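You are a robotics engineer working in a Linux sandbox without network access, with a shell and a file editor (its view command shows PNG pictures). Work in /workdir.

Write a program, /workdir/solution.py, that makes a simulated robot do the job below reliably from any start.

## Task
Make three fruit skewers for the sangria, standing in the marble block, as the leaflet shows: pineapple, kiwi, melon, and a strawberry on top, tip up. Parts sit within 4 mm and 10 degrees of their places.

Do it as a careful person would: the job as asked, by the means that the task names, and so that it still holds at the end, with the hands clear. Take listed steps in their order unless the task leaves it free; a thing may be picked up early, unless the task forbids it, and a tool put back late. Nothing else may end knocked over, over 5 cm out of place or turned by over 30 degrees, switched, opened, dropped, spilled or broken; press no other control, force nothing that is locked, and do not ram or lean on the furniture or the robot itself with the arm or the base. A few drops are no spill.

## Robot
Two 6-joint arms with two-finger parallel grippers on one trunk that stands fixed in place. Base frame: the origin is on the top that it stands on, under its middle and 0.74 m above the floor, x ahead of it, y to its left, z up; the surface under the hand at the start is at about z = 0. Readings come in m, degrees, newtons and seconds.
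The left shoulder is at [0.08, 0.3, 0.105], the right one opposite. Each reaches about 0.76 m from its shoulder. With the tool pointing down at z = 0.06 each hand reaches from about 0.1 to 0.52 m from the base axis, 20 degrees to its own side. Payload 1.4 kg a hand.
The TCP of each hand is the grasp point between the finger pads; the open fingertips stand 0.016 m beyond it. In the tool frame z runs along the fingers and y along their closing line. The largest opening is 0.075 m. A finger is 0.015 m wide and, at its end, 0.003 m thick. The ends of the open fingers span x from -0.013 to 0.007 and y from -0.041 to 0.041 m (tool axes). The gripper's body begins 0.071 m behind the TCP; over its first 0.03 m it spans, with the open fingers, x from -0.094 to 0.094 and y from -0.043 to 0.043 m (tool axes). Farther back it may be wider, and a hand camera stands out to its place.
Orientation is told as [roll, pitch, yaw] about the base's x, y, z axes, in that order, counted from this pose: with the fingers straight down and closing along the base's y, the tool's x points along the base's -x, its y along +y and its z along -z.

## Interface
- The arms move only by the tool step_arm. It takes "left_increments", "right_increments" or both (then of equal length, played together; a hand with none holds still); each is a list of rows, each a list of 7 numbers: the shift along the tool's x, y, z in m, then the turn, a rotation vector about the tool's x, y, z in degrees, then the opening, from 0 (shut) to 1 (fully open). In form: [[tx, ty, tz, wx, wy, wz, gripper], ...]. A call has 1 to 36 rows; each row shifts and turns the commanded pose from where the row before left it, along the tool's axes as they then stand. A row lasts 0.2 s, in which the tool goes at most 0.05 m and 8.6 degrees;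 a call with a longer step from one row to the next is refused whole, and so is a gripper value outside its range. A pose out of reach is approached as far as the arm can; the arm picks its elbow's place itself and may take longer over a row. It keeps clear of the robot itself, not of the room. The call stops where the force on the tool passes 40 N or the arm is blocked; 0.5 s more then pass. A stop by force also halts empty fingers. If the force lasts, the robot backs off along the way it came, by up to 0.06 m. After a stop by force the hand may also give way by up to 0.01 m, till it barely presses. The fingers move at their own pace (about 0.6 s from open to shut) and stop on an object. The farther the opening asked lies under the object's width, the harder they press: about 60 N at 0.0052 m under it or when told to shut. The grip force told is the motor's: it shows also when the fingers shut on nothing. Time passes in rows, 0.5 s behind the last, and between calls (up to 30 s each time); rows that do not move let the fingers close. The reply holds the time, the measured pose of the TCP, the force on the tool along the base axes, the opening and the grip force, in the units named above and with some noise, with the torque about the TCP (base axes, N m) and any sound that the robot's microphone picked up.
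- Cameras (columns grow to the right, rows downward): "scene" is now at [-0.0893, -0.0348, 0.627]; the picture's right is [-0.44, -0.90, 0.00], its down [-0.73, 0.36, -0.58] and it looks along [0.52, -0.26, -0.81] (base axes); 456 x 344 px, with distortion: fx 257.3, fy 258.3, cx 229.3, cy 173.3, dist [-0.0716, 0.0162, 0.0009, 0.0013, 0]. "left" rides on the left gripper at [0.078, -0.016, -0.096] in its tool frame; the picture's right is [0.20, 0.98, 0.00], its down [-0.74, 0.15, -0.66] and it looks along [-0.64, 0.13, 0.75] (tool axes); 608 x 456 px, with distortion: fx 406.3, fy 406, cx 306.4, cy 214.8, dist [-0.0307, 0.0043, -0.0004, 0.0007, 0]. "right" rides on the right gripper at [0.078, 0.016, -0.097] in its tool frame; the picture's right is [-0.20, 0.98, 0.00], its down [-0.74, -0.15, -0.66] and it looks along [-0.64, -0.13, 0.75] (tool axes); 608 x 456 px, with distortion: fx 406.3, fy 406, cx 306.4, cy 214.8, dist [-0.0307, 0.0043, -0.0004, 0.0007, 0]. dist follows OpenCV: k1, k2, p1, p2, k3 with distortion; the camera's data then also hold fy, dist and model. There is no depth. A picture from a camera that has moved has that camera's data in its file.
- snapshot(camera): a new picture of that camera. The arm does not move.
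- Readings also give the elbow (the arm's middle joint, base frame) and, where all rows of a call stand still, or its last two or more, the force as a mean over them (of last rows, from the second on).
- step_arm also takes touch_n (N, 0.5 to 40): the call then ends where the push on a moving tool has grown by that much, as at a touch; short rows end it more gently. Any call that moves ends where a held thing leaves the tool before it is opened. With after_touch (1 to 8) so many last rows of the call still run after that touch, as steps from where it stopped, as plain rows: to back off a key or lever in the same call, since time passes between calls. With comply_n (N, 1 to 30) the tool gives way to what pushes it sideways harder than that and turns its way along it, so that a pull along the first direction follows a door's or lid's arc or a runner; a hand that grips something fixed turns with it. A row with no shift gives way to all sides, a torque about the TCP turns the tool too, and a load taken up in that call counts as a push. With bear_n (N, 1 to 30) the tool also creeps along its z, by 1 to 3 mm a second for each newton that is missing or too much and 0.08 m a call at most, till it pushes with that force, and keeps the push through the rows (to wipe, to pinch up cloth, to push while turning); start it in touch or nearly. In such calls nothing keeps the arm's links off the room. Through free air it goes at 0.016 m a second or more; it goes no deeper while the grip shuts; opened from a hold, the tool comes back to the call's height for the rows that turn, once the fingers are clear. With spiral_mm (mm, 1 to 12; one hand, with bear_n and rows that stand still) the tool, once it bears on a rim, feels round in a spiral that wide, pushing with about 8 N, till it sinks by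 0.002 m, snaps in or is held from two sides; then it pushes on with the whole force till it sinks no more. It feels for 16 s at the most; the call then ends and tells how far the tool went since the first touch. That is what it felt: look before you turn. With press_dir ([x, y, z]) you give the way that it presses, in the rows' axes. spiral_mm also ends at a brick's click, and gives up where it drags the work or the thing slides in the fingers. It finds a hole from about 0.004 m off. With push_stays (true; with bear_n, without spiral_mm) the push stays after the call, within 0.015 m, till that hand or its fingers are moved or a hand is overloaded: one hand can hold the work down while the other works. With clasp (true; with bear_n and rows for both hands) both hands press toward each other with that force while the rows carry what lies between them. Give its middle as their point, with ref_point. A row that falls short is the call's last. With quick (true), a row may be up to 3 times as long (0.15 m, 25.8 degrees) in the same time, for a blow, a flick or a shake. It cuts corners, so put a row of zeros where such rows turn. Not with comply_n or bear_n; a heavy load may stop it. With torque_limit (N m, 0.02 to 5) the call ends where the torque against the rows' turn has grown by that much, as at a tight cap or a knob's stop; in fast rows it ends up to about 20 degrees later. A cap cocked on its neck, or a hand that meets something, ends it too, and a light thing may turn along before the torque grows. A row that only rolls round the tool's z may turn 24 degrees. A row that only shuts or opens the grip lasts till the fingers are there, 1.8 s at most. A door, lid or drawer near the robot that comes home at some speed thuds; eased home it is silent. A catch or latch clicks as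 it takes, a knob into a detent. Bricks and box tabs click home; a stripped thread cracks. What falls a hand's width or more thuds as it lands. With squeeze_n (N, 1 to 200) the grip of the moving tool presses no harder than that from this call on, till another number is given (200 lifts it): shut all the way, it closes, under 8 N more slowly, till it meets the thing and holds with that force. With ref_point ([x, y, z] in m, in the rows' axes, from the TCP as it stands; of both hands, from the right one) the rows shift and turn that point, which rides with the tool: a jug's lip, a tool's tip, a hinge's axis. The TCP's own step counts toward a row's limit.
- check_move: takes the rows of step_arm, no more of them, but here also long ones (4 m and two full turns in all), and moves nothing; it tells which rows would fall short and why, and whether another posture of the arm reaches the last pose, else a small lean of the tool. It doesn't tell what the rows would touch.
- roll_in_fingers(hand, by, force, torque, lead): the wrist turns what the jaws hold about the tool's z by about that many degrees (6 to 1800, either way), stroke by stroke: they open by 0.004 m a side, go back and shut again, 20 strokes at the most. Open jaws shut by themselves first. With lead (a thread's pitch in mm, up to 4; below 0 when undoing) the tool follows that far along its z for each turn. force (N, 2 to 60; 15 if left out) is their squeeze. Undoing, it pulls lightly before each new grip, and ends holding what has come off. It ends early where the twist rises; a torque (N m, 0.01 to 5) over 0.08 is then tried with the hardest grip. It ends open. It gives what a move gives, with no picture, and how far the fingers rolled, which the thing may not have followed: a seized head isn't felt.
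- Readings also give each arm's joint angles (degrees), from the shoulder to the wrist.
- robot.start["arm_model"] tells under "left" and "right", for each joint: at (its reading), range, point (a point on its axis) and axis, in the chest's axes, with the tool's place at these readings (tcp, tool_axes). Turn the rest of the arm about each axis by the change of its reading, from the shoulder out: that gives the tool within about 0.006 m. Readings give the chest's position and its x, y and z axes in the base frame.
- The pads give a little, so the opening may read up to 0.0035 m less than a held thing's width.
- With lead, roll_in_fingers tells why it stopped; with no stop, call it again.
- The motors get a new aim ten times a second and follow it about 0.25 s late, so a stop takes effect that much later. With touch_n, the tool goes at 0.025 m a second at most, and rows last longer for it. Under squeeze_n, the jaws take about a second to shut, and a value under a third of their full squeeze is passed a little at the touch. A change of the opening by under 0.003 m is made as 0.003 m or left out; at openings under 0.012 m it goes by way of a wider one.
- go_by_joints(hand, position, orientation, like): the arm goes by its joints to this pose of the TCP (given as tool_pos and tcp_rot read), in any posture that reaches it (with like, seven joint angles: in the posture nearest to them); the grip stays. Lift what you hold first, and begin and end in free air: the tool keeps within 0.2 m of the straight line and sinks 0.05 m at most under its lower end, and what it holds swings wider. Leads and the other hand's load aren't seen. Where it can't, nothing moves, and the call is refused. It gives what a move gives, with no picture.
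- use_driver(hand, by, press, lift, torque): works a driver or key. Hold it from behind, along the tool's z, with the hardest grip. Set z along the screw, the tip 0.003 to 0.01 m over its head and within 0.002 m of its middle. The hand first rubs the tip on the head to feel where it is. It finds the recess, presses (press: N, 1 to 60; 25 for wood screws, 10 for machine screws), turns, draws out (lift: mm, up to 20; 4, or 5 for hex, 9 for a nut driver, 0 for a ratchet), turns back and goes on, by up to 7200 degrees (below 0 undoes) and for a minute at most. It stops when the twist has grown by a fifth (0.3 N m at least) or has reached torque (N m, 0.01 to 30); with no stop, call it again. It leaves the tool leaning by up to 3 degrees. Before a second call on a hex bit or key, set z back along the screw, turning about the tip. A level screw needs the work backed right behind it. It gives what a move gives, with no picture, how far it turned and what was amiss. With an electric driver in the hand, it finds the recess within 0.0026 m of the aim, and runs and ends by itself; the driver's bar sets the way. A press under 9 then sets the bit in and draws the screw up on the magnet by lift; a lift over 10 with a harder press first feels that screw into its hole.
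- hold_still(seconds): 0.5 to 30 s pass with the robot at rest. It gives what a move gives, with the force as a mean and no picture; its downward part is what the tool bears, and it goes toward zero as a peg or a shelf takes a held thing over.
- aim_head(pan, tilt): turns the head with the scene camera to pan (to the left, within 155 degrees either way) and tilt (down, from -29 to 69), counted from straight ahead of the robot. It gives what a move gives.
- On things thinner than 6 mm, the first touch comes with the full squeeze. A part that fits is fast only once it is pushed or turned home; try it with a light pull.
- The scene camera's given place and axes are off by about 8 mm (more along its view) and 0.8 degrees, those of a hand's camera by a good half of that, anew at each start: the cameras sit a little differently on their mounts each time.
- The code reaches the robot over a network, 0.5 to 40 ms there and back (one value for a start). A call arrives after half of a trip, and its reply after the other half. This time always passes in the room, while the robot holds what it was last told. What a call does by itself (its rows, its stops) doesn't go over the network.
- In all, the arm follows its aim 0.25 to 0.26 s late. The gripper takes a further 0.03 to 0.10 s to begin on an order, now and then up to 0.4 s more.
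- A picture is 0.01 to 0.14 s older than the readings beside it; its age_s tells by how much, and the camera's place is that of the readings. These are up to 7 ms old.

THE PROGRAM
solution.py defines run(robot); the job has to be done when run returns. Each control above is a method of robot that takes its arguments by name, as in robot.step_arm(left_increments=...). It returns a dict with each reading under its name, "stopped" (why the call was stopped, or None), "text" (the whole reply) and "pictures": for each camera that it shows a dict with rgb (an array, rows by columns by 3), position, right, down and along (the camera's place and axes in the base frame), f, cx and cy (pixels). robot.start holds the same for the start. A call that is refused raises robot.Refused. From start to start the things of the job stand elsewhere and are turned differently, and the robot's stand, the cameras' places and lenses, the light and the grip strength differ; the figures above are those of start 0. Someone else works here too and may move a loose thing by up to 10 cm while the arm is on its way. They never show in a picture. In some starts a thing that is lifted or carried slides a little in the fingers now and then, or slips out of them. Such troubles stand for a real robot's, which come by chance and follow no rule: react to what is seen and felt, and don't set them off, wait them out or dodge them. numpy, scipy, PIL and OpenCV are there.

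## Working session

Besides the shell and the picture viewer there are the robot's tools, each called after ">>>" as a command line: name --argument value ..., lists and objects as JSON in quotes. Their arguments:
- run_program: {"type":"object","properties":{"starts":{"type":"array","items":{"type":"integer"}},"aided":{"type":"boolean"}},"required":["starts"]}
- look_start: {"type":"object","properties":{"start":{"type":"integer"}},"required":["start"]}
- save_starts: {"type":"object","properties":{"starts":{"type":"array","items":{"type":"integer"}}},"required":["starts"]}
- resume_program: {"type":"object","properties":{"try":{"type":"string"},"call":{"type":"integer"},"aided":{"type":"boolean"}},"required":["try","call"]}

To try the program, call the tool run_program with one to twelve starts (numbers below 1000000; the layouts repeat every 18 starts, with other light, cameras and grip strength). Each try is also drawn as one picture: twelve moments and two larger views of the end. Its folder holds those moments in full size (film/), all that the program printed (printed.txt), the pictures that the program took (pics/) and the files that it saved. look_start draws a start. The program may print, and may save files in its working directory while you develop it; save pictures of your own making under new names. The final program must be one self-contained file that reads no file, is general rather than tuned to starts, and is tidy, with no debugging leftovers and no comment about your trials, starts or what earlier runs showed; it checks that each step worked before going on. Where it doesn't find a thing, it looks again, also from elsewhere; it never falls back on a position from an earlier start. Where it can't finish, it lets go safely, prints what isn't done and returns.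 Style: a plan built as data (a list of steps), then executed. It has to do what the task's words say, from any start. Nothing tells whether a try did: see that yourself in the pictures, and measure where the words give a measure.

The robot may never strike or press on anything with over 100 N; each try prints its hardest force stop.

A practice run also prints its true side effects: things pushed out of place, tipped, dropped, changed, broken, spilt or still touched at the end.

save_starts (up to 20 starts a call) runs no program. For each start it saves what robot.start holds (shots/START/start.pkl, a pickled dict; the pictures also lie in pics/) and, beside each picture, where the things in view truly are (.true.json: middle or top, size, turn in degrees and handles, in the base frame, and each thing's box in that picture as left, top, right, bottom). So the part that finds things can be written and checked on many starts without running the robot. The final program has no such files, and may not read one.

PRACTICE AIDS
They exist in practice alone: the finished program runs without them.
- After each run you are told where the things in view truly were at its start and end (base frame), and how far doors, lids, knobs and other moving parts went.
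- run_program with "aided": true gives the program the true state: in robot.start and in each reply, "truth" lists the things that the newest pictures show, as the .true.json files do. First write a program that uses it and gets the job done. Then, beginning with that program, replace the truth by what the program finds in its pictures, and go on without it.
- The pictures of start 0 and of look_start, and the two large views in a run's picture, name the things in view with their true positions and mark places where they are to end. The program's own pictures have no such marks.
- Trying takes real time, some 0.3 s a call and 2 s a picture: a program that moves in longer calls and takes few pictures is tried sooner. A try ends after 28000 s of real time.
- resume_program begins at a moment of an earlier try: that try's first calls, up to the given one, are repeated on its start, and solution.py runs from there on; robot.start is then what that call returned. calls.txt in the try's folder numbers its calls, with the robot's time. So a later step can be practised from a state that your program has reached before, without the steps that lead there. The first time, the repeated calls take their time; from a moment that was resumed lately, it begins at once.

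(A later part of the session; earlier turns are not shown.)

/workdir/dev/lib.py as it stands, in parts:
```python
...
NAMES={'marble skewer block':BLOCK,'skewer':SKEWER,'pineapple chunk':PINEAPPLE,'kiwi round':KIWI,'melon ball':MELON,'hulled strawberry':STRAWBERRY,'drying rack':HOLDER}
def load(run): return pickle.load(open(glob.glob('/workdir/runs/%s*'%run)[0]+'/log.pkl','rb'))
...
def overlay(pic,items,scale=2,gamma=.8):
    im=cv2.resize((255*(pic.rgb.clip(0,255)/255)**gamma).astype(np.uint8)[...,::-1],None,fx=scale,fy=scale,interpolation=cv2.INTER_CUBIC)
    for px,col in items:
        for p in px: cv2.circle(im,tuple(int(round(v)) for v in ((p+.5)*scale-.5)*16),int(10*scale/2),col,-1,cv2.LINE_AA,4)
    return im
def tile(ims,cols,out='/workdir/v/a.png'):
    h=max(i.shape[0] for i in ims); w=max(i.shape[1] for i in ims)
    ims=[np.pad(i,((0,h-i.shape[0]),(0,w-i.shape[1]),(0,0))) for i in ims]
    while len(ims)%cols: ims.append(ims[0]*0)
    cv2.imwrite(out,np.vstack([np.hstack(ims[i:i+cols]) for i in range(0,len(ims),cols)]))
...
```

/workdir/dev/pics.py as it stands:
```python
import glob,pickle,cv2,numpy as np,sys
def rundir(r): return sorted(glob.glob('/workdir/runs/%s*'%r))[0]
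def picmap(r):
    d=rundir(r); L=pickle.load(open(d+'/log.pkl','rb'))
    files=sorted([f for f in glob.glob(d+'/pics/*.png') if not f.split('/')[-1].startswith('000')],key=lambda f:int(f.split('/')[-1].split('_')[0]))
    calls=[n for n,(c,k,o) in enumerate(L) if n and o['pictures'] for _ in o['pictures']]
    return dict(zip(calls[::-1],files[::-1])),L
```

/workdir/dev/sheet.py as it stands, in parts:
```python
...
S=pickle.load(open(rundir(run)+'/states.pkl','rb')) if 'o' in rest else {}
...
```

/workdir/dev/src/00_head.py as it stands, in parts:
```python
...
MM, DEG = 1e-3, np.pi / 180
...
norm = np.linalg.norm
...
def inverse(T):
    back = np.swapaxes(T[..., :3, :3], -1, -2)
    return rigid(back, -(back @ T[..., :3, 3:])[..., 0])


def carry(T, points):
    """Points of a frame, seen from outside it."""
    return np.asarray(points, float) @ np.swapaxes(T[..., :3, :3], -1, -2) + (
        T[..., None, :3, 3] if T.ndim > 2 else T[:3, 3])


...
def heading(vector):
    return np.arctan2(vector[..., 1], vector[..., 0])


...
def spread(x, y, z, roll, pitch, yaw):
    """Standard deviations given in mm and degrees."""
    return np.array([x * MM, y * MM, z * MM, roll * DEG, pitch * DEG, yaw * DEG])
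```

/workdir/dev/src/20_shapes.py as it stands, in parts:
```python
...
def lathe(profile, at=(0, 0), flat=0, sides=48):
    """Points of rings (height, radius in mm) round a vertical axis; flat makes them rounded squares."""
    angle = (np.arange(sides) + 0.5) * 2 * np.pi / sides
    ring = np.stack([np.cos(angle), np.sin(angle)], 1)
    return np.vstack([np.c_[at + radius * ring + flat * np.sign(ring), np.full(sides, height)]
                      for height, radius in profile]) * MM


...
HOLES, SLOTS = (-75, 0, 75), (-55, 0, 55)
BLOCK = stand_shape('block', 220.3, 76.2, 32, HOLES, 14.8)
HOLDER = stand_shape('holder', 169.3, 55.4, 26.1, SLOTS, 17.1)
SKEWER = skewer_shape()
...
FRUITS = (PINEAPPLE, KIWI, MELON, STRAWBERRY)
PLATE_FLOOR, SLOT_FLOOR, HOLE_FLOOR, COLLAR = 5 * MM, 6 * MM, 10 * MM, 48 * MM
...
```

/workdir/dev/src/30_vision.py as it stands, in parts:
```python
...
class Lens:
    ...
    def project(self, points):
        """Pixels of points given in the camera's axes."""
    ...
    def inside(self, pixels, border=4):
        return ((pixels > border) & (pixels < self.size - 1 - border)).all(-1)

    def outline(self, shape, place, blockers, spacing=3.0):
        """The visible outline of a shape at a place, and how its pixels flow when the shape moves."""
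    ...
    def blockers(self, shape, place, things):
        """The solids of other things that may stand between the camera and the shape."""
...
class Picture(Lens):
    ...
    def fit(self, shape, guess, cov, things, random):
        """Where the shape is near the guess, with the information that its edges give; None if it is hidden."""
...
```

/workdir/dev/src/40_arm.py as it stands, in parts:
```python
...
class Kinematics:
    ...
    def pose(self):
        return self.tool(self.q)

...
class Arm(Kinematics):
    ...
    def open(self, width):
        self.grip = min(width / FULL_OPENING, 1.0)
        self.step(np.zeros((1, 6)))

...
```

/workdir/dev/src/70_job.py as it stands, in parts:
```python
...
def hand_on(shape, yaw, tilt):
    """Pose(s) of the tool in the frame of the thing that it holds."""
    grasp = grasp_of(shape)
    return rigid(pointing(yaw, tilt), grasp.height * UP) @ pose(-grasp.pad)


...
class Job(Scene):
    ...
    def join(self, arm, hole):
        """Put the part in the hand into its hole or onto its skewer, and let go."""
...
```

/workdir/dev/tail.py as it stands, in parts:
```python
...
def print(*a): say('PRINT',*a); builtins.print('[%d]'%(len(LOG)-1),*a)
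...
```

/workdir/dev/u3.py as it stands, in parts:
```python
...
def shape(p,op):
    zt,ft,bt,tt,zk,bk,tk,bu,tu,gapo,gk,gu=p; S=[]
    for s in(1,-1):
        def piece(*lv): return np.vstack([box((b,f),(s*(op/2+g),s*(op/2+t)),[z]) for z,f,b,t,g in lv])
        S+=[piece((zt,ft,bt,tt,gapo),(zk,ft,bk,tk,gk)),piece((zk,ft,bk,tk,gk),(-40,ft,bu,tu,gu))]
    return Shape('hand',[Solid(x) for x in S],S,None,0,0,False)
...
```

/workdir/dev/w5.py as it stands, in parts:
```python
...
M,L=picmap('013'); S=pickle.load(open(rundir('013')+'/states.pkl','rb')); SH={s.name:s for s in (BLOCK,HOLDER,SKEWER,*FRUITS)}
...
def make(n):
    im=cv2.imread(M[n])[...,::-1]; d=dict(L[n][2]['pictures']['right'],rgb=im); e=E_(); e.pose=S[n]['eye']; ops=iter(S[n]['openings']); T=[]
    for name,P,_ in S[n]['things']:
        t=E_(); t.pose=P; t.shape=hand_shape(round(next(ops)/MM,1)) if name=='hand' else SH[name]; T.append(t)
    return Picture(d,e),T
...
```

```bash
cd /workdir && cat > dev/w6.py <<'E'
exec(open('/workdir/dev/w5.py').read().split("if __name__")[0])
ims=[]
for n,tilt in ((274,24),(327,30)):
    pic,T=make(n); hand,load=T[0],T[1]
    nominal=hand.pose@inverse(hand_on(load.shape,heading((inverse(load.pose)@hand.pose)[:3,2]),tilt*DEG))
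    oth=[t for t in T if t is not load]
    f=pic.fit(load.shape,nominal,np.diag(spread(4,4,4,4,4,4)**2),oth,np.random.default_rng(0))
    o=pic.outline(load.shape,f.pose,pic.blockers(load.shape,f.pose,oth),3); h=pic.outline(hand.shape,hand.pose,[],5)
    pic.rgb=cv2.imread(M[n])[...,::-1].astype(np.float32)
    im=overlay(pic,[],5,.45)
    for px,c in ((o.pixels,(0,0,255)),(h.pixels,(255,0,0))):
        for p in px: cv2.circle(im,tuple(int(round(v)) for v in ((p+.5)*5-.5)*16),20,c,-1,cv2.LINE_AA,4)
    ims.append(im[::-1,::-1][200*5:330*5,222*5:380*5].copy())
tile(ims,2)
E
python3 dev/w6.py
```

```text
(no output)
```

View /workdir/v/a.png

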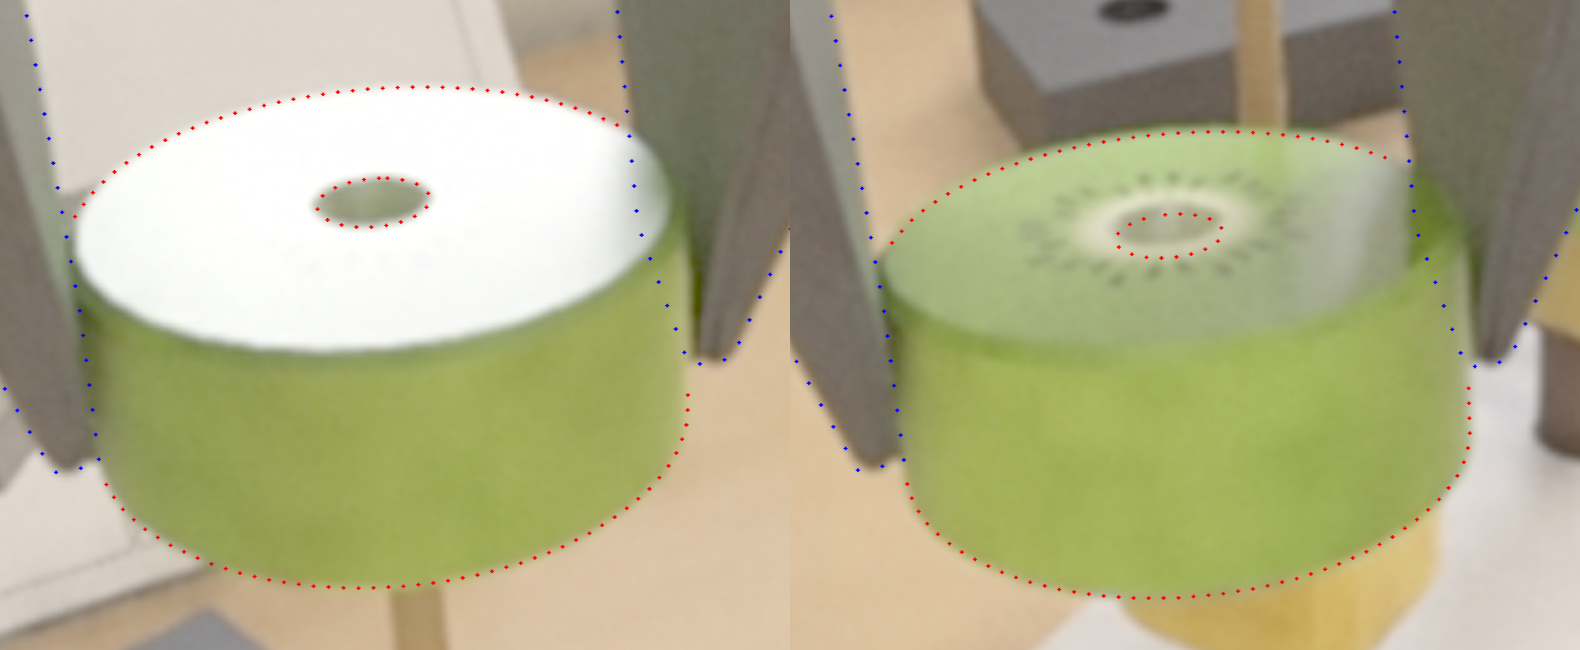

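```bash
cd /workdir && cat > dev/w1.py <<'E'
exec(open('/workdir/dev/lib.py').read()); exec(open('/workdir/dev/pics.py').read())
M,L=picmap('013'); S=pickle.load(open(rundir('013')+'/states.pkl','rb'))
for a in (171,205,241,264,286,311): print([(round(L[n][2]['right_opening']/MM,1),L[n][2]['right_grasp_force']) for n in range(a,a+14) if L[n][0]=='step_arm'])
for n in (177,180,182,211,224,226,247,251,253,271,274,276,292,298,300):
    T=S[n]['things']; hand=T[0][1]; load=T[1][1]; sh=[s for s in FRUITS if s.name==T[1][0]][0]
    tr=[t for t in L[n][2]['truth'] if NAMES.get(t['name']) is sh]; c=carry(load,[0,0,sh.height/2])
    t=min(tr,key=lambda t:norm(t['centre']-c))
    sk=[P for nm,P,_ in T if nm=='skewer']; s=min(sk,key=lambda P:norm(P[:2,3]-c[:2])); ts=min([t for t in L[n][2]['truth'] if t['name']=='skewer'],key=lambda t:norm(t['centre']-carry(s,[0,0,.08])))
    print(n,sh.name,'err',(c-t['centre'])/MM,'sk err',(carry(s,[0,0,.08])-ts['centre'])/MM,ts['tilt'],'view',hand[:2,2])
for n in (168,261,308):
  A=[];B=[];nm=[]
  for name,P,_ in S[n]['things']:
    if name in('hand','holder'): continue
    sh=[s for s in (*FRUITS,BLOCK,SKEWER) if s.name==name][0]; c=carry(P,[0,0,sh.height/2])
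    tr=[t['centre'] for m in range(n,0,-1) for t in L[m][2].get('truth',[]) if NAMES.get(t['name']) is sh and norm(t['centre']-c)<.015]
    if tr: A.append(c);B.append(tr[0]);nm.append(name[:2])
  A=np.array(A);B=np.array(B); R=Rotation.align_vectors((B-B.mean(0))*(1,1,0),(A-A.mean(0))*(1,1,0))[0]; e=(R.apply(A-A.mean(0))*1+B.mean(0)-B)/MM
  print(n,(A-B).mean(0)/MM,R.as_rotvec()/DEG,' '.join('%s(%d,%d)%s'%(a,b[0]/MM,b[1]/MM,c.round(1)) for a,b,c in zip(nm,B,e)))
E
python3 dev/w1.py
```

```text
[(36.0, 0.1), (27.6, 7.7), (27.6, 7.4), (27.6, 8.3), (27.6, 8.0), (27.6, 8.2), (27.6, 7.9), (27.6, 8.2), (27.6, 7.2), (42.5, 0.2)]
[(35.0, 0.1), (28.2, 2.6), (28.2, 2.5), (28.2, 2.7), (28.5, 3.0), (28.5, 2.8), (28.5, 2.7), (28.5, 2.6), (28.5, 2.8), (28.5, 2.6), (28.5, 2.6), (28.2, 2.3)]
[(33.5, 0.1), (28.2, 3.9), (28.2, 3.7), (28.2, 4.0), (28.2, 3.8), (28.2, 4.2), (28.2, 4.3), (28.2, 3.8), (28.2, 4.4), (28.2, 4.3)]
[(45.0, 0.2), (38.4, 2.5), (38.4, 3.1), (38.4, 2.5), (38.4, 2.5), (38.4, 2.3), (38.4, 3.1), (38.4, 2.4), (38.4, 1.9), (38.4, 2.4)]
[(43.4, 0.1), (37.2, 4.9), (37.2, 4.3), (37.2, 4.4), (37.2, 4.7), (37.2, 5.3), (37.2, 4.7), (37.2, 4.5), (37.2, 4.6), (37.2, 5.0), (37.2, 4.9)]
[(45.3, 0.1), (36.9, 12.4), (36.6, 7.2), (36.6, 7.3), (36.6, 7.3), (36.6, 7.5), (36.6, 6.9), (36.6, 6.8), (36.6, 7.3)]
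177 pineapple err [-5.28 -2.78 -1.13] sk err [-6.97  0.61 -0.03] 0 view [ 0.27 -0.29]
180 pineapple err [-5.62 -1.36 -0.62] sk err [-6.99  0.63 -0.03] 0 view [ 0.24 -0.3 ]
182 pineapple err [-5.75 -1.19 -1.27] sk err [-6.07 -0.35 -0.03] 1 view [ 0.26 -0.29]
211 pineapple err [-5.3   1.29 -0.47] sk err [-6.72  1.07  0.05] 0 view [0.39 0.34]
224 pineapple err [-5.32  1.48 -0.12] sk err [-6.67  1.13  0.05] 0 view [0.37 0.37]
226 pineapple err [-5.79  1.71 -0.13] sk err [-6.7   1.11  0.07] 0 view [0.38 0.33]
247 pineapple err [-5.48  1.1  -0.65] sk err [-7.07  0.64 -0.04] 0 view [0.34 0.36]
251 pineapple err [-6.11  1.17  0.12] sk err [-7.02  0.66 -0.03] 0 view [0.3  0.36]
253 pineapple err [-6.    1.73  0.04] sk err [-7.05  0.6  -0.02] 0 view [0.34 0.35]
271 kiwi err [-4.79 -0.03 -1.02] sk err [-7.31  0.82  0.11] 0 view [ 0.4  -0.11]
274 kiwi err [-4.54 -0.43 -0.47] sk err [-7.27  0.83  0.1 ] 0 view [ 0.39 -0.1 ]
276 kiwi err [-5.42  0.34 -1.  ] sk err [-6.32  0.78  0.09] 0 view [ 0.39 -0.11]
292 kiwi err [-3.97  0.38 -0.79] sk err [-6.75  0.13  0.05] 0 view [ 0.49 -0.04]
298 kiwi err [-4.34  0.05 -1.52] sk err [-6.76  0.13  0.05] 0 view [ 0.47 -0.04]
300 kiwi err [-4.   -0.28 -0.74] sk err [-5.76  0.14  0.06] 1 view [ 0.48 -0.04]
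168 [-6.81  0.99 -0.22] [ 0.    0.   -0.25] bl(266,-315)[-0.3 -0.6  0.3] pi(322,-132)[ 0.3 -0.2 -0.6] pi(314,-57)[-0.6  0.1 -0.5] ki(457,-41)[-0.4  0.3  0.1] me(385,-49)[ 0.8  0.7 -0.8] me(465,-116)[ 1.  -0.3 -0.7] st(394,-124)[-0.3 -0.3  0.1] pi(198,-519)[-0.3 -0.2  0.1] ki(269,-511)[0.2 0.  0.6] me(205,-595)[ 0.7 -0.5 -0.6] st(278,-586)[-0.2 -0.1  0.2] ki(341,-503)[-0.4  0.3  0.6] st(348,-578)[-0.1  0.5  0.4] sk(215,-261)[-0.4  0.3  0.3] sk(266,-316)[0.2 0.2 0.2] sk(318,-370)[-0.3 -0.4  0.2]
261 [-6.8   0.9  -0.17] [ 0.   0.  -0.2] bl(266,-315)[-0.4 -0.4  0.3] ki(457,-41)[-0.2  0.8 -0. ] me(385,-49)[ 0.5  0.8 -0.5] me(465,-116)[ 0.8 -0.2 -0.7] st(394,-124)[-0.4 -0.1  0.1] ki(269,-511)[0.1 0.3 0.7] me(205,-595)[ 0.6 -0.6 -0.6] st(278,-586)[-0.5  0.1  0.4] ki(341,-503)[-0.6  0.5  0.6] st(348,-578)[-0.1  0.6  0.4] sk(215,-261)[0.  0.  0.2] pi(215,-260)[ 0.5 -0.4 -0.5] sk(266,-315)[ 0.2 -0.6  0.2] pi(266,-316)[ 0.6 -0.4 -0.5] sk(318,-370)[-0.6 -0.1  0.3] pi(319,-370)[-0.5 -0.2 -0.2]
308 [-6.86  0.69 -0.09] [ 0.    0.   -0.18] bl(266,-315)[-0.4 -0.3  0.2] me(385,-49)[ 0.4  0.9 -0.6] me(465,-116)[ 0.6 -0.  -0.9] st(394,-124)[-0.5  0.  -0. ] me(205,-595)[ 0.6 -0.5 -0.5] st(278,-586)[-0.5  0.2  0.5] ki(341,-503)[-0.5  0.6  0.5] st(348,-578)[ 0.5 -0.2 -0. ] sk(215,-261)[0.1 0.2 0.2] pi(215,-260)[ 0.5  0.  -0.8] sk(266,-315)[ 0.2 -0.4  0.1] pi(266,-316)[ 0.5 -0.3  0.4] ki(266,-315)[-0.  -0.4  0.1] sk(318,-370)[-0.5  0.   0.2] pi(319,-370)[-0.6 -0.1  0.7] ki(318,-370)[-0.4  0.2 -0.1]
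```

```bash
cd /workdir && cat > dev/w7.py <<'E'
exec(open('/workdir/dev/w5.py').read().split("if __name__")[0])
R={}
for n in sorted(S):
    if n not in M or n<30 or n==316: continue
    pic,T=make(n); eye=pic.eye.pose
    for k,t in enumerate(T):
        if t.shape.name in('hand','block','holder'): continue
        c=carry(t.pose,[0,0,t.shape.height/2]); v=carry(inverse(eye),c)
        if norm(v)>.27 or v[2]<.05 or not pic.inside(pic.project(v),30): continue
        f=pic.fit(t.shape,t.pose,np.diag(spread(5,5,5,2,2,4)**2),[o for o in T if o is not t],np.random.default_rng(0))
        if f is None or f.edges<55 or f.share<.75: continue
        d=(carry(f.pose,[0,0,t.shape.height/2])-c)@(c-eye[:3,3])/norm(v)
        held=k==1 and norm(T[0].pose[:3,3]-c)<.04
        R.setdefault((t.shape.name,'held' if held else 'plate' if c[2]<.03 else 'stack'),[]).append('%d:%d:%.1f'%(n,norm(v)/MM,100*d/norm(v)))
for k,v in R.items(): print(k,' '.join(v[:26]))
E
python3 dev/w7.py
```

```text
('skewer', 'stack') 31:178:2.9 31:227:2.2 33:174:2.6 33:221:2.2 50:264:2.0 52:253:1.9 57:236:0.1 60:193:2.3 60:179:-3.2 62:188:4.6 62:177:-1.7 72:220:0.3 85:208:0.4 87:204:0.3 92:233:-0.7 95:178:2.5 136:213:0.0 147:203:0.0 147:266:0.6 148:203:0.0 148:266:0.7 149:203:0.1 149:266:0.3 150:203:-0.0 150:266:0.9 151:203:-0.0
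('skewer', 'held') 40:133:0.2 50:133:0.5 52:133:0.7 72:133:-0.2 85:133:0.1 87:133:0.0 111:132:0.3 124:133:0.4 131:133:0.4 132:133:0.2 133:133:0.2 134:133:0.2 136:133:-0.7 147:133:-0.5 148:133:-0.5 149:133:-0.5 150:133:-0.4 151:133:-0.3 153:133:-0.5 158:133:-0.4 160:133:-1.1
('pineapple', 'plate') 168:196:-0.2 168:230:-0.5 190:196:-0.1 203:194:0.4 236:197:0.0
('strawberry', 'plate') 168:247:-0.5 190:264:-0.6 236:236:0.1 284:244:0.1 308:181:0.5 308:223:-0.5
('pineapple', 'held') 175:131:0.0 177:131:0.2 180:131:-0.4 182:131:0.3 209:132:-0.1 211:131:-0.5 224:131:-0.2 226:131:-0.3 245:131:-0.1 247:131:-0.4 251:131:-0.3 253:131:-0.4
('pineapple', 'stack') 187:264:-0.4 209:240:-0.2 231:232:0.4 231:262:-0.6 258:214:0.7 258:230:0.4 258:268:-0.6 269:231:0.1 281:236:0.0 290:204:-0.2 305:226:0.5
('melon', 'plate') 190:257:-0.1 199:255:-0.3 203:245:-0.0 236:242:-0.0 261:208:0.1 284:227:0.1
('kiwi', 'plate') 203:243:0.1 261:198:-0.3 284:195:-0.1 284:241:-0.1 308:197:-0.1
('kiwi', 'held') 269:132:0.0 271:133:0.1 274:133:0.0 276:133:-0.1 290:132:0.3 292:133:0.4 298:133:0.3 300:133:0.2 318:136:0.7 320:136:1.6 322:137:1.0 324:137:1.3 327:137:1.9 329:137:1.2 335:137:1.0 337:137:0.9 340:137:-1.4 342:137:-0.2 346:137:0.8 348:138:0.8 351:138:-1.4 353:138:0.9 358:138:0.7 360:138:0.1 363:138:0.4 365:138:-1.5
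('kiwi', 'stack') 281:262:-1.3 292:243:0.1 298:241:-0.1 300:233:-0.1 305:236:-0.2 318:237:-0.3 320:247:0.0 322:243:-0.2 324:234:-0.2 329:247:-0.1 335:245:-0.1 337:235:-0.1 342:249:0.1 346:246:-0.1 348:236:-0.0 353:248:0.0 358:245:-0.1 360:235:0.2 365:249:-0.2 370:246:-0.0 372:236:-0.1
```

```bash
cd /workdir && cat > dev/w1.py <<'E'
exec(open('/workdir/dev/lib.py').read()); exec(open('/workdir/dev/pics.py').read())
M,L=picmap('013'); S=pickle.load(open(rundir('013')+'/states.pkl','rb'))
print(set(t['name'] for c,k,o in L for t in o.get('truth',[])))
for n in (10,22,31,33,60,62,95):
    print(n,[(t['name'][:6],(np.array(t['centre'])/MM).tolist(),t['tilt'],t['yaw']) for t in L[n][2]['truth'] if t['name'] in('skewer','drying rack')])
    H=[P for nm,P,_ in S[n]['things'] if nm=='holder'][0]
    print('    H',H[:3,3]/MM,[(((carry(P,[0,0,.08])/MM)+(7,-.8,0)).round(1).tolist(),(P[:2,2]/DEG).round(1).tolist(),((inverse(H)@P)[:3,3]/MM).round(1).tolist()) for nm,P,_ in S[n]['things'] if nm=='skewer' and P[0,3]>.4])
E
python3 dev/w1.py; python3 dev/sheet.py 013 3 1.7 o c150,60,460,456 31 60 95
```

```text
{'marble skewer block', 'skewer', 'kiwi round', 'hulled strawberry', 'melon ball', 'pineapple chunk'}
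10 [('skewer', [444.0, -277.0, 85.99999999999999], 0, -78.0), ('skewer', [454.0, -331.0, 85.99999999999999], 0, -77.0), ('skewer', [466.0, -385.0, 85.99999999999999], 0, -78.0)]
    H [ 451.97 -331.66   -0.03] [([458.2, -279.5, 85.0], [7.5, -0.9], [-55.3, -0.4, 5.7]), ([467.1, -334.9, 85.1], [6.3, -1.6], [0.0, -0.7, 5.6]), ([479.3, -389.7, 84.9], [7.0, -2.6], [54.6, -0.2, 5.6])]
22 [('skewer', [444.0, -277.0, 85.99999999999999], 0, -78.0), ('skewer', [454.0, -331.0, 85.99999999999999], 0, -77.0), ('skewer', [466.0, -385.0, 85.99999999999999], 0, -78.0)]
    H [ 448.06 -330.48   -0.07] [([448.4, -277.8, 86.0], [4.7, -0.3], [-55.5, -1.7, 6.4]), ([460.7, -333.1, 85.3], [6.0, -1.4], [-0.7, -2.7, 5.9]), ([473.9, -387.6, 85.2], [6.3, -2.5], [53.8, -1.2, 5.8])]
31 [('skewer', [444.0, -277.0, 85.99999999999999], 0, -78.0), ('skewer', [454.0, -331.0, 85.99999999999999], 0, -77.0), ('skewer', [466.0, -385.0, 85.99999999999999], 0, -78.0)]
    H [ 447.81 -330.19   -0.02] [([450.8, -277.7, 85.4], [7.2, -0.3], [-55.4, -2.5, 6.0]), ([460.3, -333.0, 85.4], [6.4, -1.5], [-0.8, -3.4, 5.9]), ([473.5, -387.3, 85.2], [6.2, -2.4], [53.9, -1.3, 5.8])]
33 [('skewer', [444.0, -277.0, 85.99999999999999], 0, -78.0), ('skewer', [454.0, -331.0, 85.99999999999999], 0, -77.0), ('skewer', [466.0, -385.0, 85.99999999999999], 0, -78.0)]
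    H [ 447.94 -330.28    0.  ] [([451.2, -277.7, 85.1], [7.7, -0.1], [-55.4, -3.0, 5.8]), ([460.2, -333.0, 85.5], [6.6, -1.5], [-1.0, -3.8, 6.0]), ([473.5, -387.4, 85.2], [6.2, -2.4], [53.9, -1.3, 5.8])]
60 [('skewer', [318.0, -370.0, 90.0], 0, -95.0), ('skewer', [454.0, -331.0, 85.99999999999999], 0, -77.0), ('skewer', [466.0, -385.0, 85.99999999999999], 0, -78.0)]
    H [ 447.96 -330.32   -0.03] [([460.1, -333.0, 85.5], [6.6, -1.5], [-1.0, -3.9, 6.0]), ([471.7, -382.8, 85.4], [4.1, 1.4], [54.7, -0.4, 5.7])]
62 [('skewer', [318.0, -370.0, 90.0], 0, -95.0), ('skewer', [454.0, -331.0, 85.99999999999999], 0, -77.0), ('skewer', [466.0, -385.0, 85.99999999999999], 0, -78.0)]
    H [ 447.93 -330.3    -0.04] [([460.0, -333.0, 85.5], [6.6, -1.5], [-1.0, -3.9, 6.1]), ([470.3, -383.4, 85.7], [3.1, 0.9], [54.7, -0.3, 5.9])]
95 [('skewer', [318.0, -370.0, 90.0], 0, -95.0), ('skewer', [453.0, -331.0, 85.99999999999999], 0, -77.0), ('skewer', [266.0, -316.0, 90.0], 0, -119.0)]
    H [ 447.62 -330.15   -0.04] [([459.8, -333.1, 85.3], [7.0, -2.3], [-2.0, -4.3, 6.1])]
```

View /workdir/v/a.png

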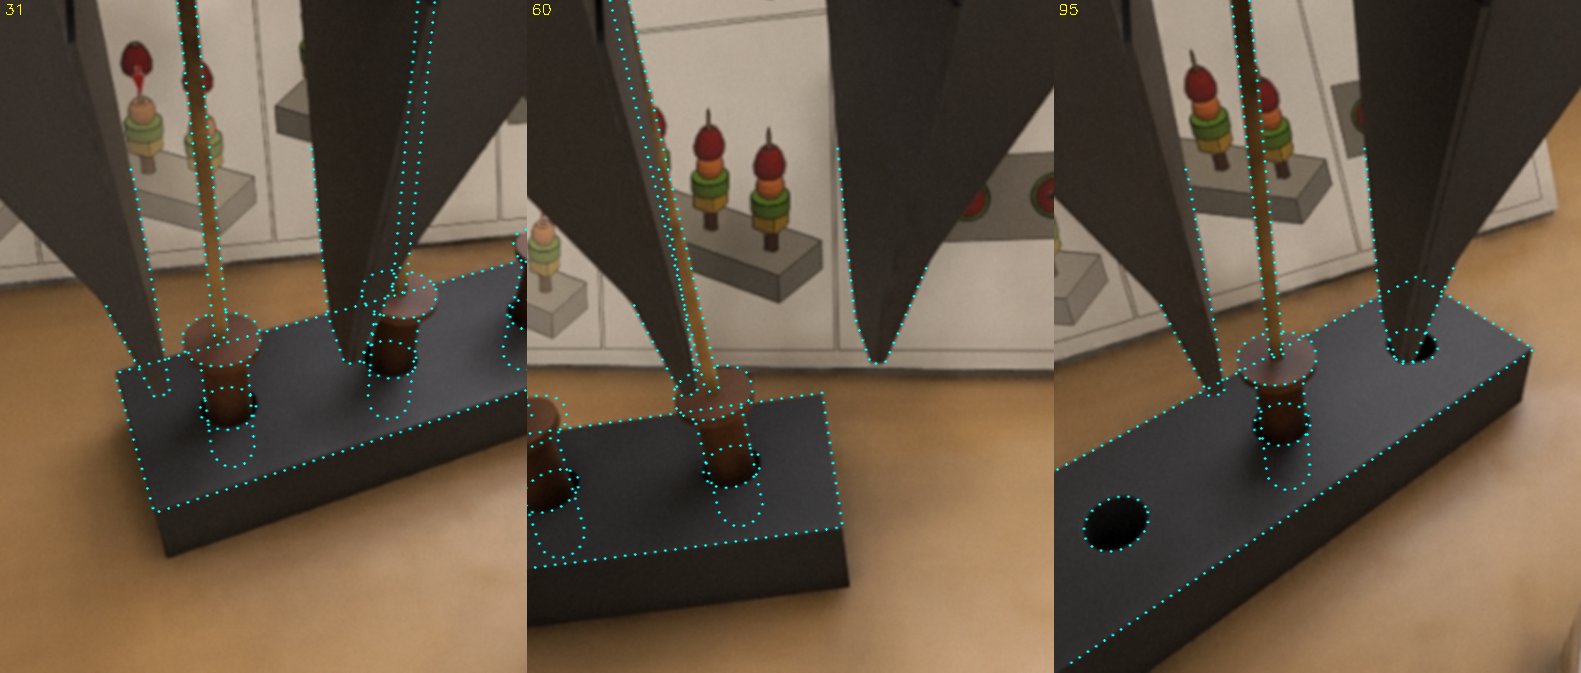

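```bash
cd /workdir && cat > dev/w6.py <<'E'
exec(open('/workdir/dev/w5.py').read().split("if __name__")[0])
ims=[]
for n,k in ((95,'h1'),(31,'h0'),(72,'l'),(92,'b0'),(165,'b0'),(57,'b2')):
    pic,T=make(n); B=[t for t in T if t.shape is BLOCK][0].pose; H=[t for t in T if t.shape is HOLDER][0].pose
    P=T[1].pose if k=='l' else H@pose((SLOTS[int(k[1])]*MM,0,SLOT_FLOOR)) if k[0]=='h' else min([t.pose for t in T if t.shape is SKEWER and t.pose[0,3]<.4],key=lambda P:norm(P[:3,3]-pic.eye.pose[:3,3]))
    o=pic.outline(SKEWER,P,[],2.5); v=carry(inverse(pic.eye.pose),carry(P,[0,0,.04])); c=pic.project(v); s=v[2]/.17*7
    raw=cv2.imread(M[n]); raw=(255*(raw/255)**.5).astype(np.uint8); A=np.array([[-s,0,260+s*c[0]],[0,-s,260+s*c[1]]])
    im=cv2.warpAffine(raw,A,(520,560),flags=cv2.INTER_CUBIC)
    for p in o.pixels: cv2.circle(im,tuple(int(round(v)) for v in (A@np.r_[p,1])*16),20,(255,255,0),-1,cv2.LINE_AA,4)
    ims.append(im)
tile(ims,3)
E
python3 dev/w6.py
```

```text
(no output)
```

View /workdir/v/a.png

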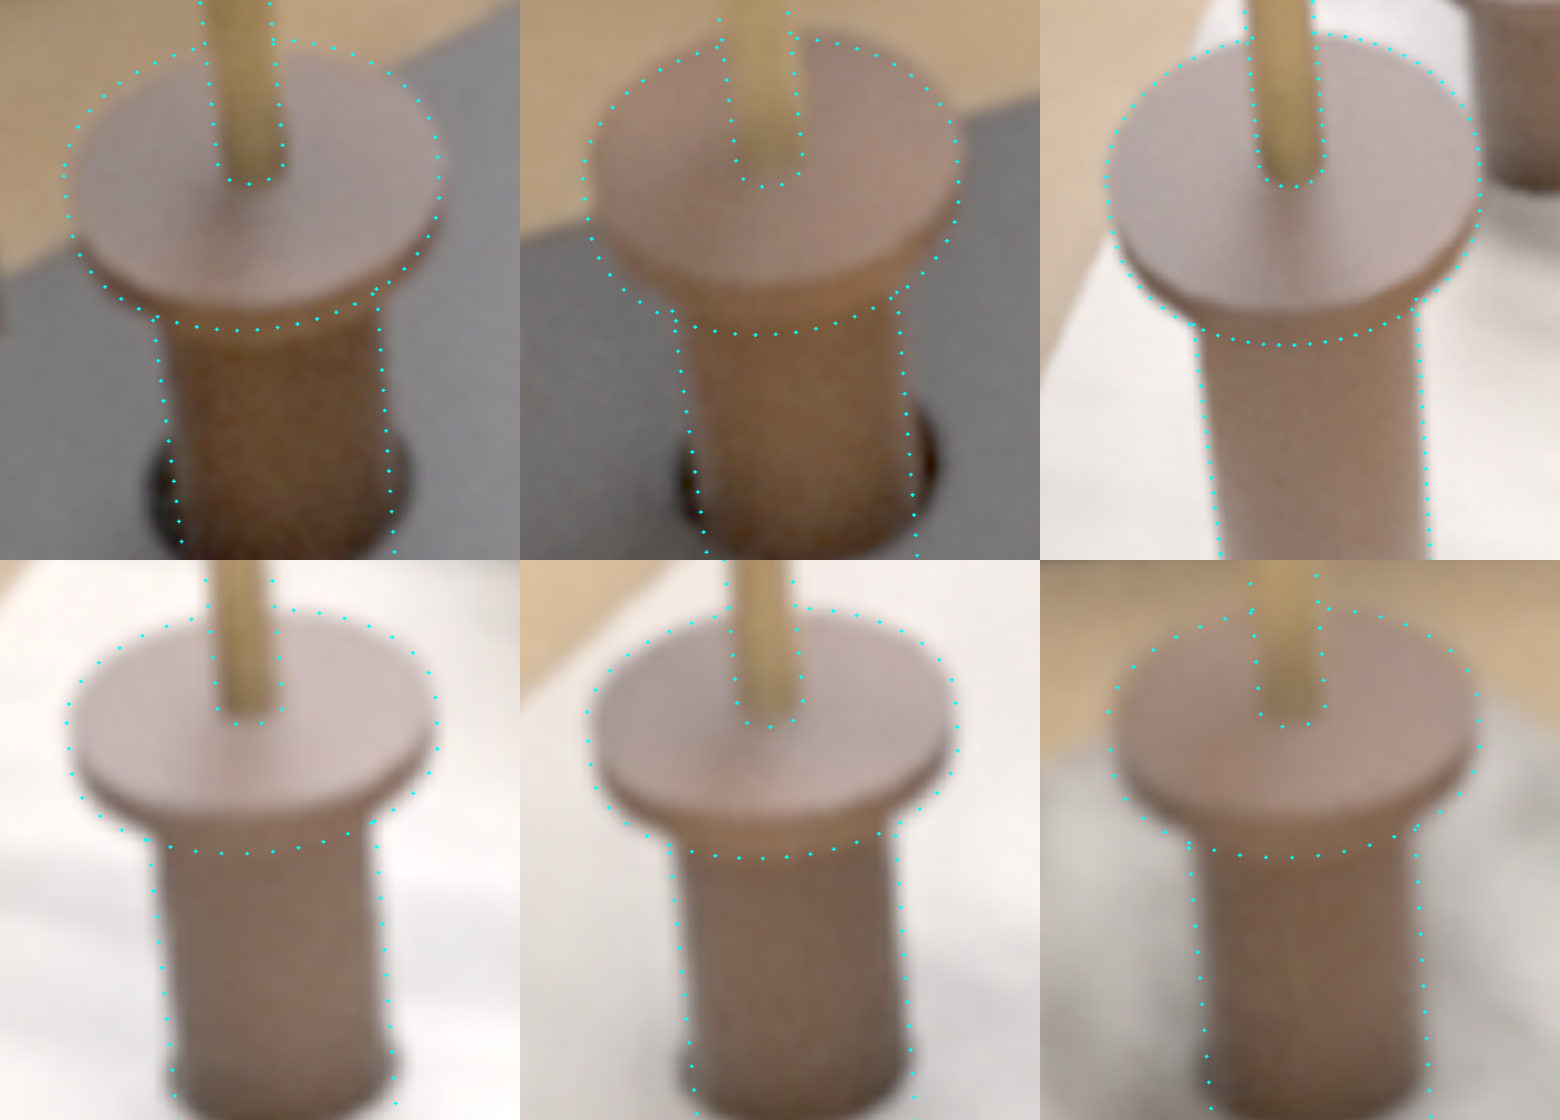

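```bash
cd /workdir && cat > dev/w8.py <<'E'
exec(open('/workdir/dev/w5.py').read().split("if __name__")[0])
h,c,s=SKEWER.drawn; top=lathe([(48,10.9)]); thin=lathe([(47,10.9),(48,10.9)])
V=[SKEWER._replace(drawn=d) for d in ([h,c,s],[h,c,top,s],[h,top,s],[h,thin,s])]; E=[[] for _ in V]
for n in (10,12,14,16,18,22,31,33,40,57,60,62,72,92,95,111,136,165):
    pic,T=make(n); H=[t for t in T if t.shape is HOLDER][0].pose
    for t in T:
        if t.shape is not SKEWER or t is T[1]: continue
        P=min([H@pose((x*MM,0,SLOT_FLOOR)) for x in SLOTS],key=lambda P:norm(P[:3,3]-t.pose[:3,3])) if t.pose[0,3]>.4 else t.pose
        ray=(P[:3,3]-pic.eye.pose[:3,3])*(1,1,0); ray/=norm(ray); s='%d %s %3d'%(n,'H' if P[0,3]>.4 else 'B',norm(P[:3,3]-pic.eye.pose[:3,3])/MM)
        for v,e in zip(V,E):
            f=pic.fit(v,P,np.diag(spread(1,1,.7,6,6,0)**2),[o for o in T if o is not t],np.random.default_rng(0))
            if f is None or f.edges<40: s+=' |      -     '; continue
            l=f.pose[:3,2]@ray/DEG; e.append(l); s+=' | %.2f %5.1f '%(f.share,l)
        if '.' in s: print(s)
print([(np.mean(e).round(1),np.std(e).round(1)) for e in E])
E
python3 dev/w8.py
```

```text
10 H 436 | 0.81   6.8  | 0.80   1.5  | 0.85   0.6  | 0.85   2.9 
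10 H 453 | 0.80   6.1  | 0.82  -0.3  | 0.85  -0.5  | 0.85   1.6 
10 H 476 | 0.90   7.4  | 0.87   1.3  | 0.92   0.7  | 0.92   3.0 
12 H 422 | 0.88   7.1  | 0.86  -0.5  | 0.88  -0.7  | 0.88   1.7 
14 H 362 | 0.82   6.3  | 0.86  -0.7  | 0.81  -6.3  | 0.85   1.3 
16 H 423 | 0.92   8.3  | 0.89   0.4  | 0.94  -0.3  | 0.93   2.5 
16 H 446 | 0.84   6.6  | 0.84  -0.3  | 0.88  -0.6  | 0.84   1.7 
16 H 474 | 0.84   6.6  | 0.84   1.6  | 0.87   0.0  | 0.85   2.2 
18 H 460 | 0.89   7.4  | 0.88   0.0  | 0.93  -0.4  | 0.91   2.4 
22 H 344 | 0.85   0.5  | 0.86   0.0  | 0.91   0.1  | 0.90   1.1 
22 H 354 | 0.76  -0.8  | 0.80  -0.4  | 0.80  -0.7  | 0.79   0.4 
22 H 372 | 0.83   4.8  | 0.84  -0.1  | 0.90  -0.0  | 0.90   1.3 
31 H 228 | 0.87   7.5  | 0.89   0.1  | 0.88   0.1  | 0.91   2.5 
31 H 242 |      -      | 0.87  -0.4  |      -      |      -     
31 H 266 | 0.91  -0.3  | 0.92  -0.6  | 0.92  -0.6  | 0.95   2.0 
33 H 226 | 0.93   7.2  | 0.93   0.2  | 0.94   0.2  | 0.94   2.5 
33 H 238 |      -      | 0.93  -0.4  |      -      |      -     
33 H 262 | 0.93  -0.6  | 0.92  -1.1  | 0.96  -0.9  | 0.93   1.5 
40 H 318 | 0.85  -0.2  | 0.84  -0.4  | 0.86  -0.4  | 0.85   0.8 
40 H 331 | 0.82   6.4  | 0.83   0.1  | 0.90   0.1  | 0.90   1.9 
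57 H 400 | 0.89  -0.8  | 0.89  -0.9  | 0.88  -6.4  | 0.89   1.0 
57 B 282 | 0.91  -0.1  | 0.92  -0.1  | 0.92   0.1  | 0.90   2.7 
60 H 237 | 0.85   7.5  | 0.91  -0.2  | 0.91  -0.3  | 0.91   2.5 
60 H 224 | 0.84  -1.2  | 0.82  -1.3  | 0.88  -0.8  | 0.83   0.7 
62 H 231 | 0.86  -0.6  | 0.88  -0.5  | 0.88  -0.6  | 0.87  -5.6 
62 H 222 | 0.85   9.3  | 0.86   1.4  | 0.87   1.5  | 0.85   3.9 
72 H 358 | 0.88   6.5  | 0.85  -0.7  | 0.88  -1.0  | 0.85   1.3 
72 B 270 | 0.92  -0.2  | 0.91  -0.5  | 0.97  -0.6  | 0.93   1.9 
92 H 433 | 0.88  -0.4  | 0.87  -1.0  | 0.90  -1.5  | 0.89   0.9 
92 B 277 | 0.90   0.1  | 0.90  -0.1  | 0.92  -0.2  | 0.92   2.5 
95 H 227 | 0.90  -0.9  | 0.91  -0.9  | 0.93  -0.9  | 0.91   1.4 
111 B 276 | 0.87   5.8  | 0.87  -0.4  | 0.93  -0.3  | 0.89   1.7 
136 B 271 | 0.92   0.0  | 0.92   0.1  | 0.94  -0.0  | 0.94   2.2 
136 B 321 | 0.93   0.5  | 0.93   0.1  | 0.96  -0.1  | 0.96   2.1 
165 B 259 | 0.91   0.2  | 0.91  -0.2  | 0.92  -0.1  | 0.92   2.4 
[(np.float64(3.4), np.float64(3.7)), (np.float64(-0.1), np.float64(0.7)), (np.float64(-0.6), np.float64(1.5)), (np.float64(1.7), np.float64(1.5))]
```

```bash
cd /workdir && python3 - <<'E'
import pickle,glob
for d in sorted(glob.glob('runs/*/log.pkl')):
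    try: L=pickle.load(open(d,'rb'))
    except Exception as e: continue
    g=1.0; s=''; last=L[0][2]
    for c,k,o in L:
        if c=='step_arm' and 'right_increments' in k:
            r=k['right_increments']; n=r[-1][6]
            if abs(n-g)>1e-6: s+=' %.1f>%.1f%s=%.1f/%.1fN(%.1fs)'%(last['right_opening']*1e3,n*75,'q%g'%k['squeeze_n'] if 'squeeze_n' in k else '',o['right_opening']*1e3,o['right_grasp_force'],o['clock']-last['clock'])
            g=n
        if 'right_opening' in o: last=o
    if s: print(d[5:-8],s)
E
```

```text
005_start13  74.9>45.0=45.0/0.0N(1.0s) 45.0>22.5=22.1/0.1N(0.9s) 22.1>0.0=0.0/42.4N(0.9s)
005_start3  75.1>45.0=45.1/0.1N(0.9s) 45.1>22.5=23.0/0.0N(1.0s) 23.0>0.0=0.0/44.3N(0.9s)
005_start8  75.0>45.0=45.0/0.1N(0.9s) 45.0>22.5=22.9/0.1N(1.0s) 22.9>0.0=0.0/44.9N(1.0s)
006_start8  75.0>37.5=38.1/0.1N(2.6s) 38.1>0.0q20=3.1/19.0N(3.3s)
007_start8  75.0>37.5=38.1/0.0N(2.7s) 38.1>0.0q20=0.0/10.1N(2.8s)
008_start8  75.0>37.5=38.1/0.1N(2.6s) 38.1>0.0q20=3.1/19.3N(3.3s) 3.1>37.5=37.2/0.1N(1.2s) 37.2>60.0=60.1/0.1N(2.1s) 60.1>0.0q4=27.6/8.2N(3.0s) 27.6>60.0=59.5/0.1N(1.0s) 59.5>0.0q4=36.9/5.9N(2.2s) 36.9>60.0=59.8/0.1N(1.1s) 59.8>0.0q4=27.9/6.2N(3.5s) 27.9>60.0=59.8/0.0N(1.1s) 59.8>0.0q4=30.4/3.4N(2.8s) 30.4>60.0=59.5/0.0N(1.1s)
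013_start8  75.0>33.6=33.5/0.1N(2.0s) 33.5>9.6=9.3/0.0N(0.9s) 9.3>0.0q20=3.1/20.0N(1.5s) 3.1>33.6=33.2/0.0N(1.0s) 33.2>9.6=8.7/0.1N(2.7s) 8.7>0.0q20=2.8/58.1N(0.7s) 3.1>33.6=33.2/0.0N(0.9s) 33.2>9.6=13.0/0.1N(2.3s) 13.0>0.0q20=2.8/19.3N(1.7s) 3.1>33.6=33.2/0.1N(0.9s) 33.2>50.9=51.2/0.0N(1.8s) 51.2>34.9=36.0/0.1N(1.5s) 36.0>0.0q3.5=27.6/7.7N(1.3s) 27.6>42.9=42.5/0.2N(0.9s) 42.5>50.9=50.5/0.0N(1.7s) 50.5>34.9=35.7/0.0N(1.4s) 35.7>0.0q3.5=0.0/0.2N(2.5s) 0.0>50.9=50.8/0.0N(1.1s) 50.8>34.9=35.0/0.1N(1.5s) 35.0>0.0q3.5=28.2/2.6N(1.1s) 28.5>42.9=43.4/0.1N(1.0s) 43.4>50.9=51.5/0.2N(1.5s) 51.5>34.9=33.5/0.1N(1.6s) 33.5>0.0q3.5=28.2/3.9N(0.9s) 28.2>42.9=43.1/0.1N(1.0s) 43.1>61.4=61.1/0.0N(1.9s) 61.1>45.4=45.0/0.2N(1.5s) 45.0>0.0q3.5=38.4/2.5N(1.1s) 38.4>53.4=53.6/0.1N(1.0s) 53.6>61.4=61.4/0.1N(1.9s) 61.4>45.4=43.4/0.1N(1.5s) 43.4>0.0q3.5=37.2/4.9N(1.2s) 37.2>53.4=53.3/0.1N(0.9s) 53.3>61.4=61.4/0.1N(1.3s) 61.4>45.4=45.3/0.1N(1.5s) 45.3>0.0q3.5=36.9/12.4N(1.1s)
```

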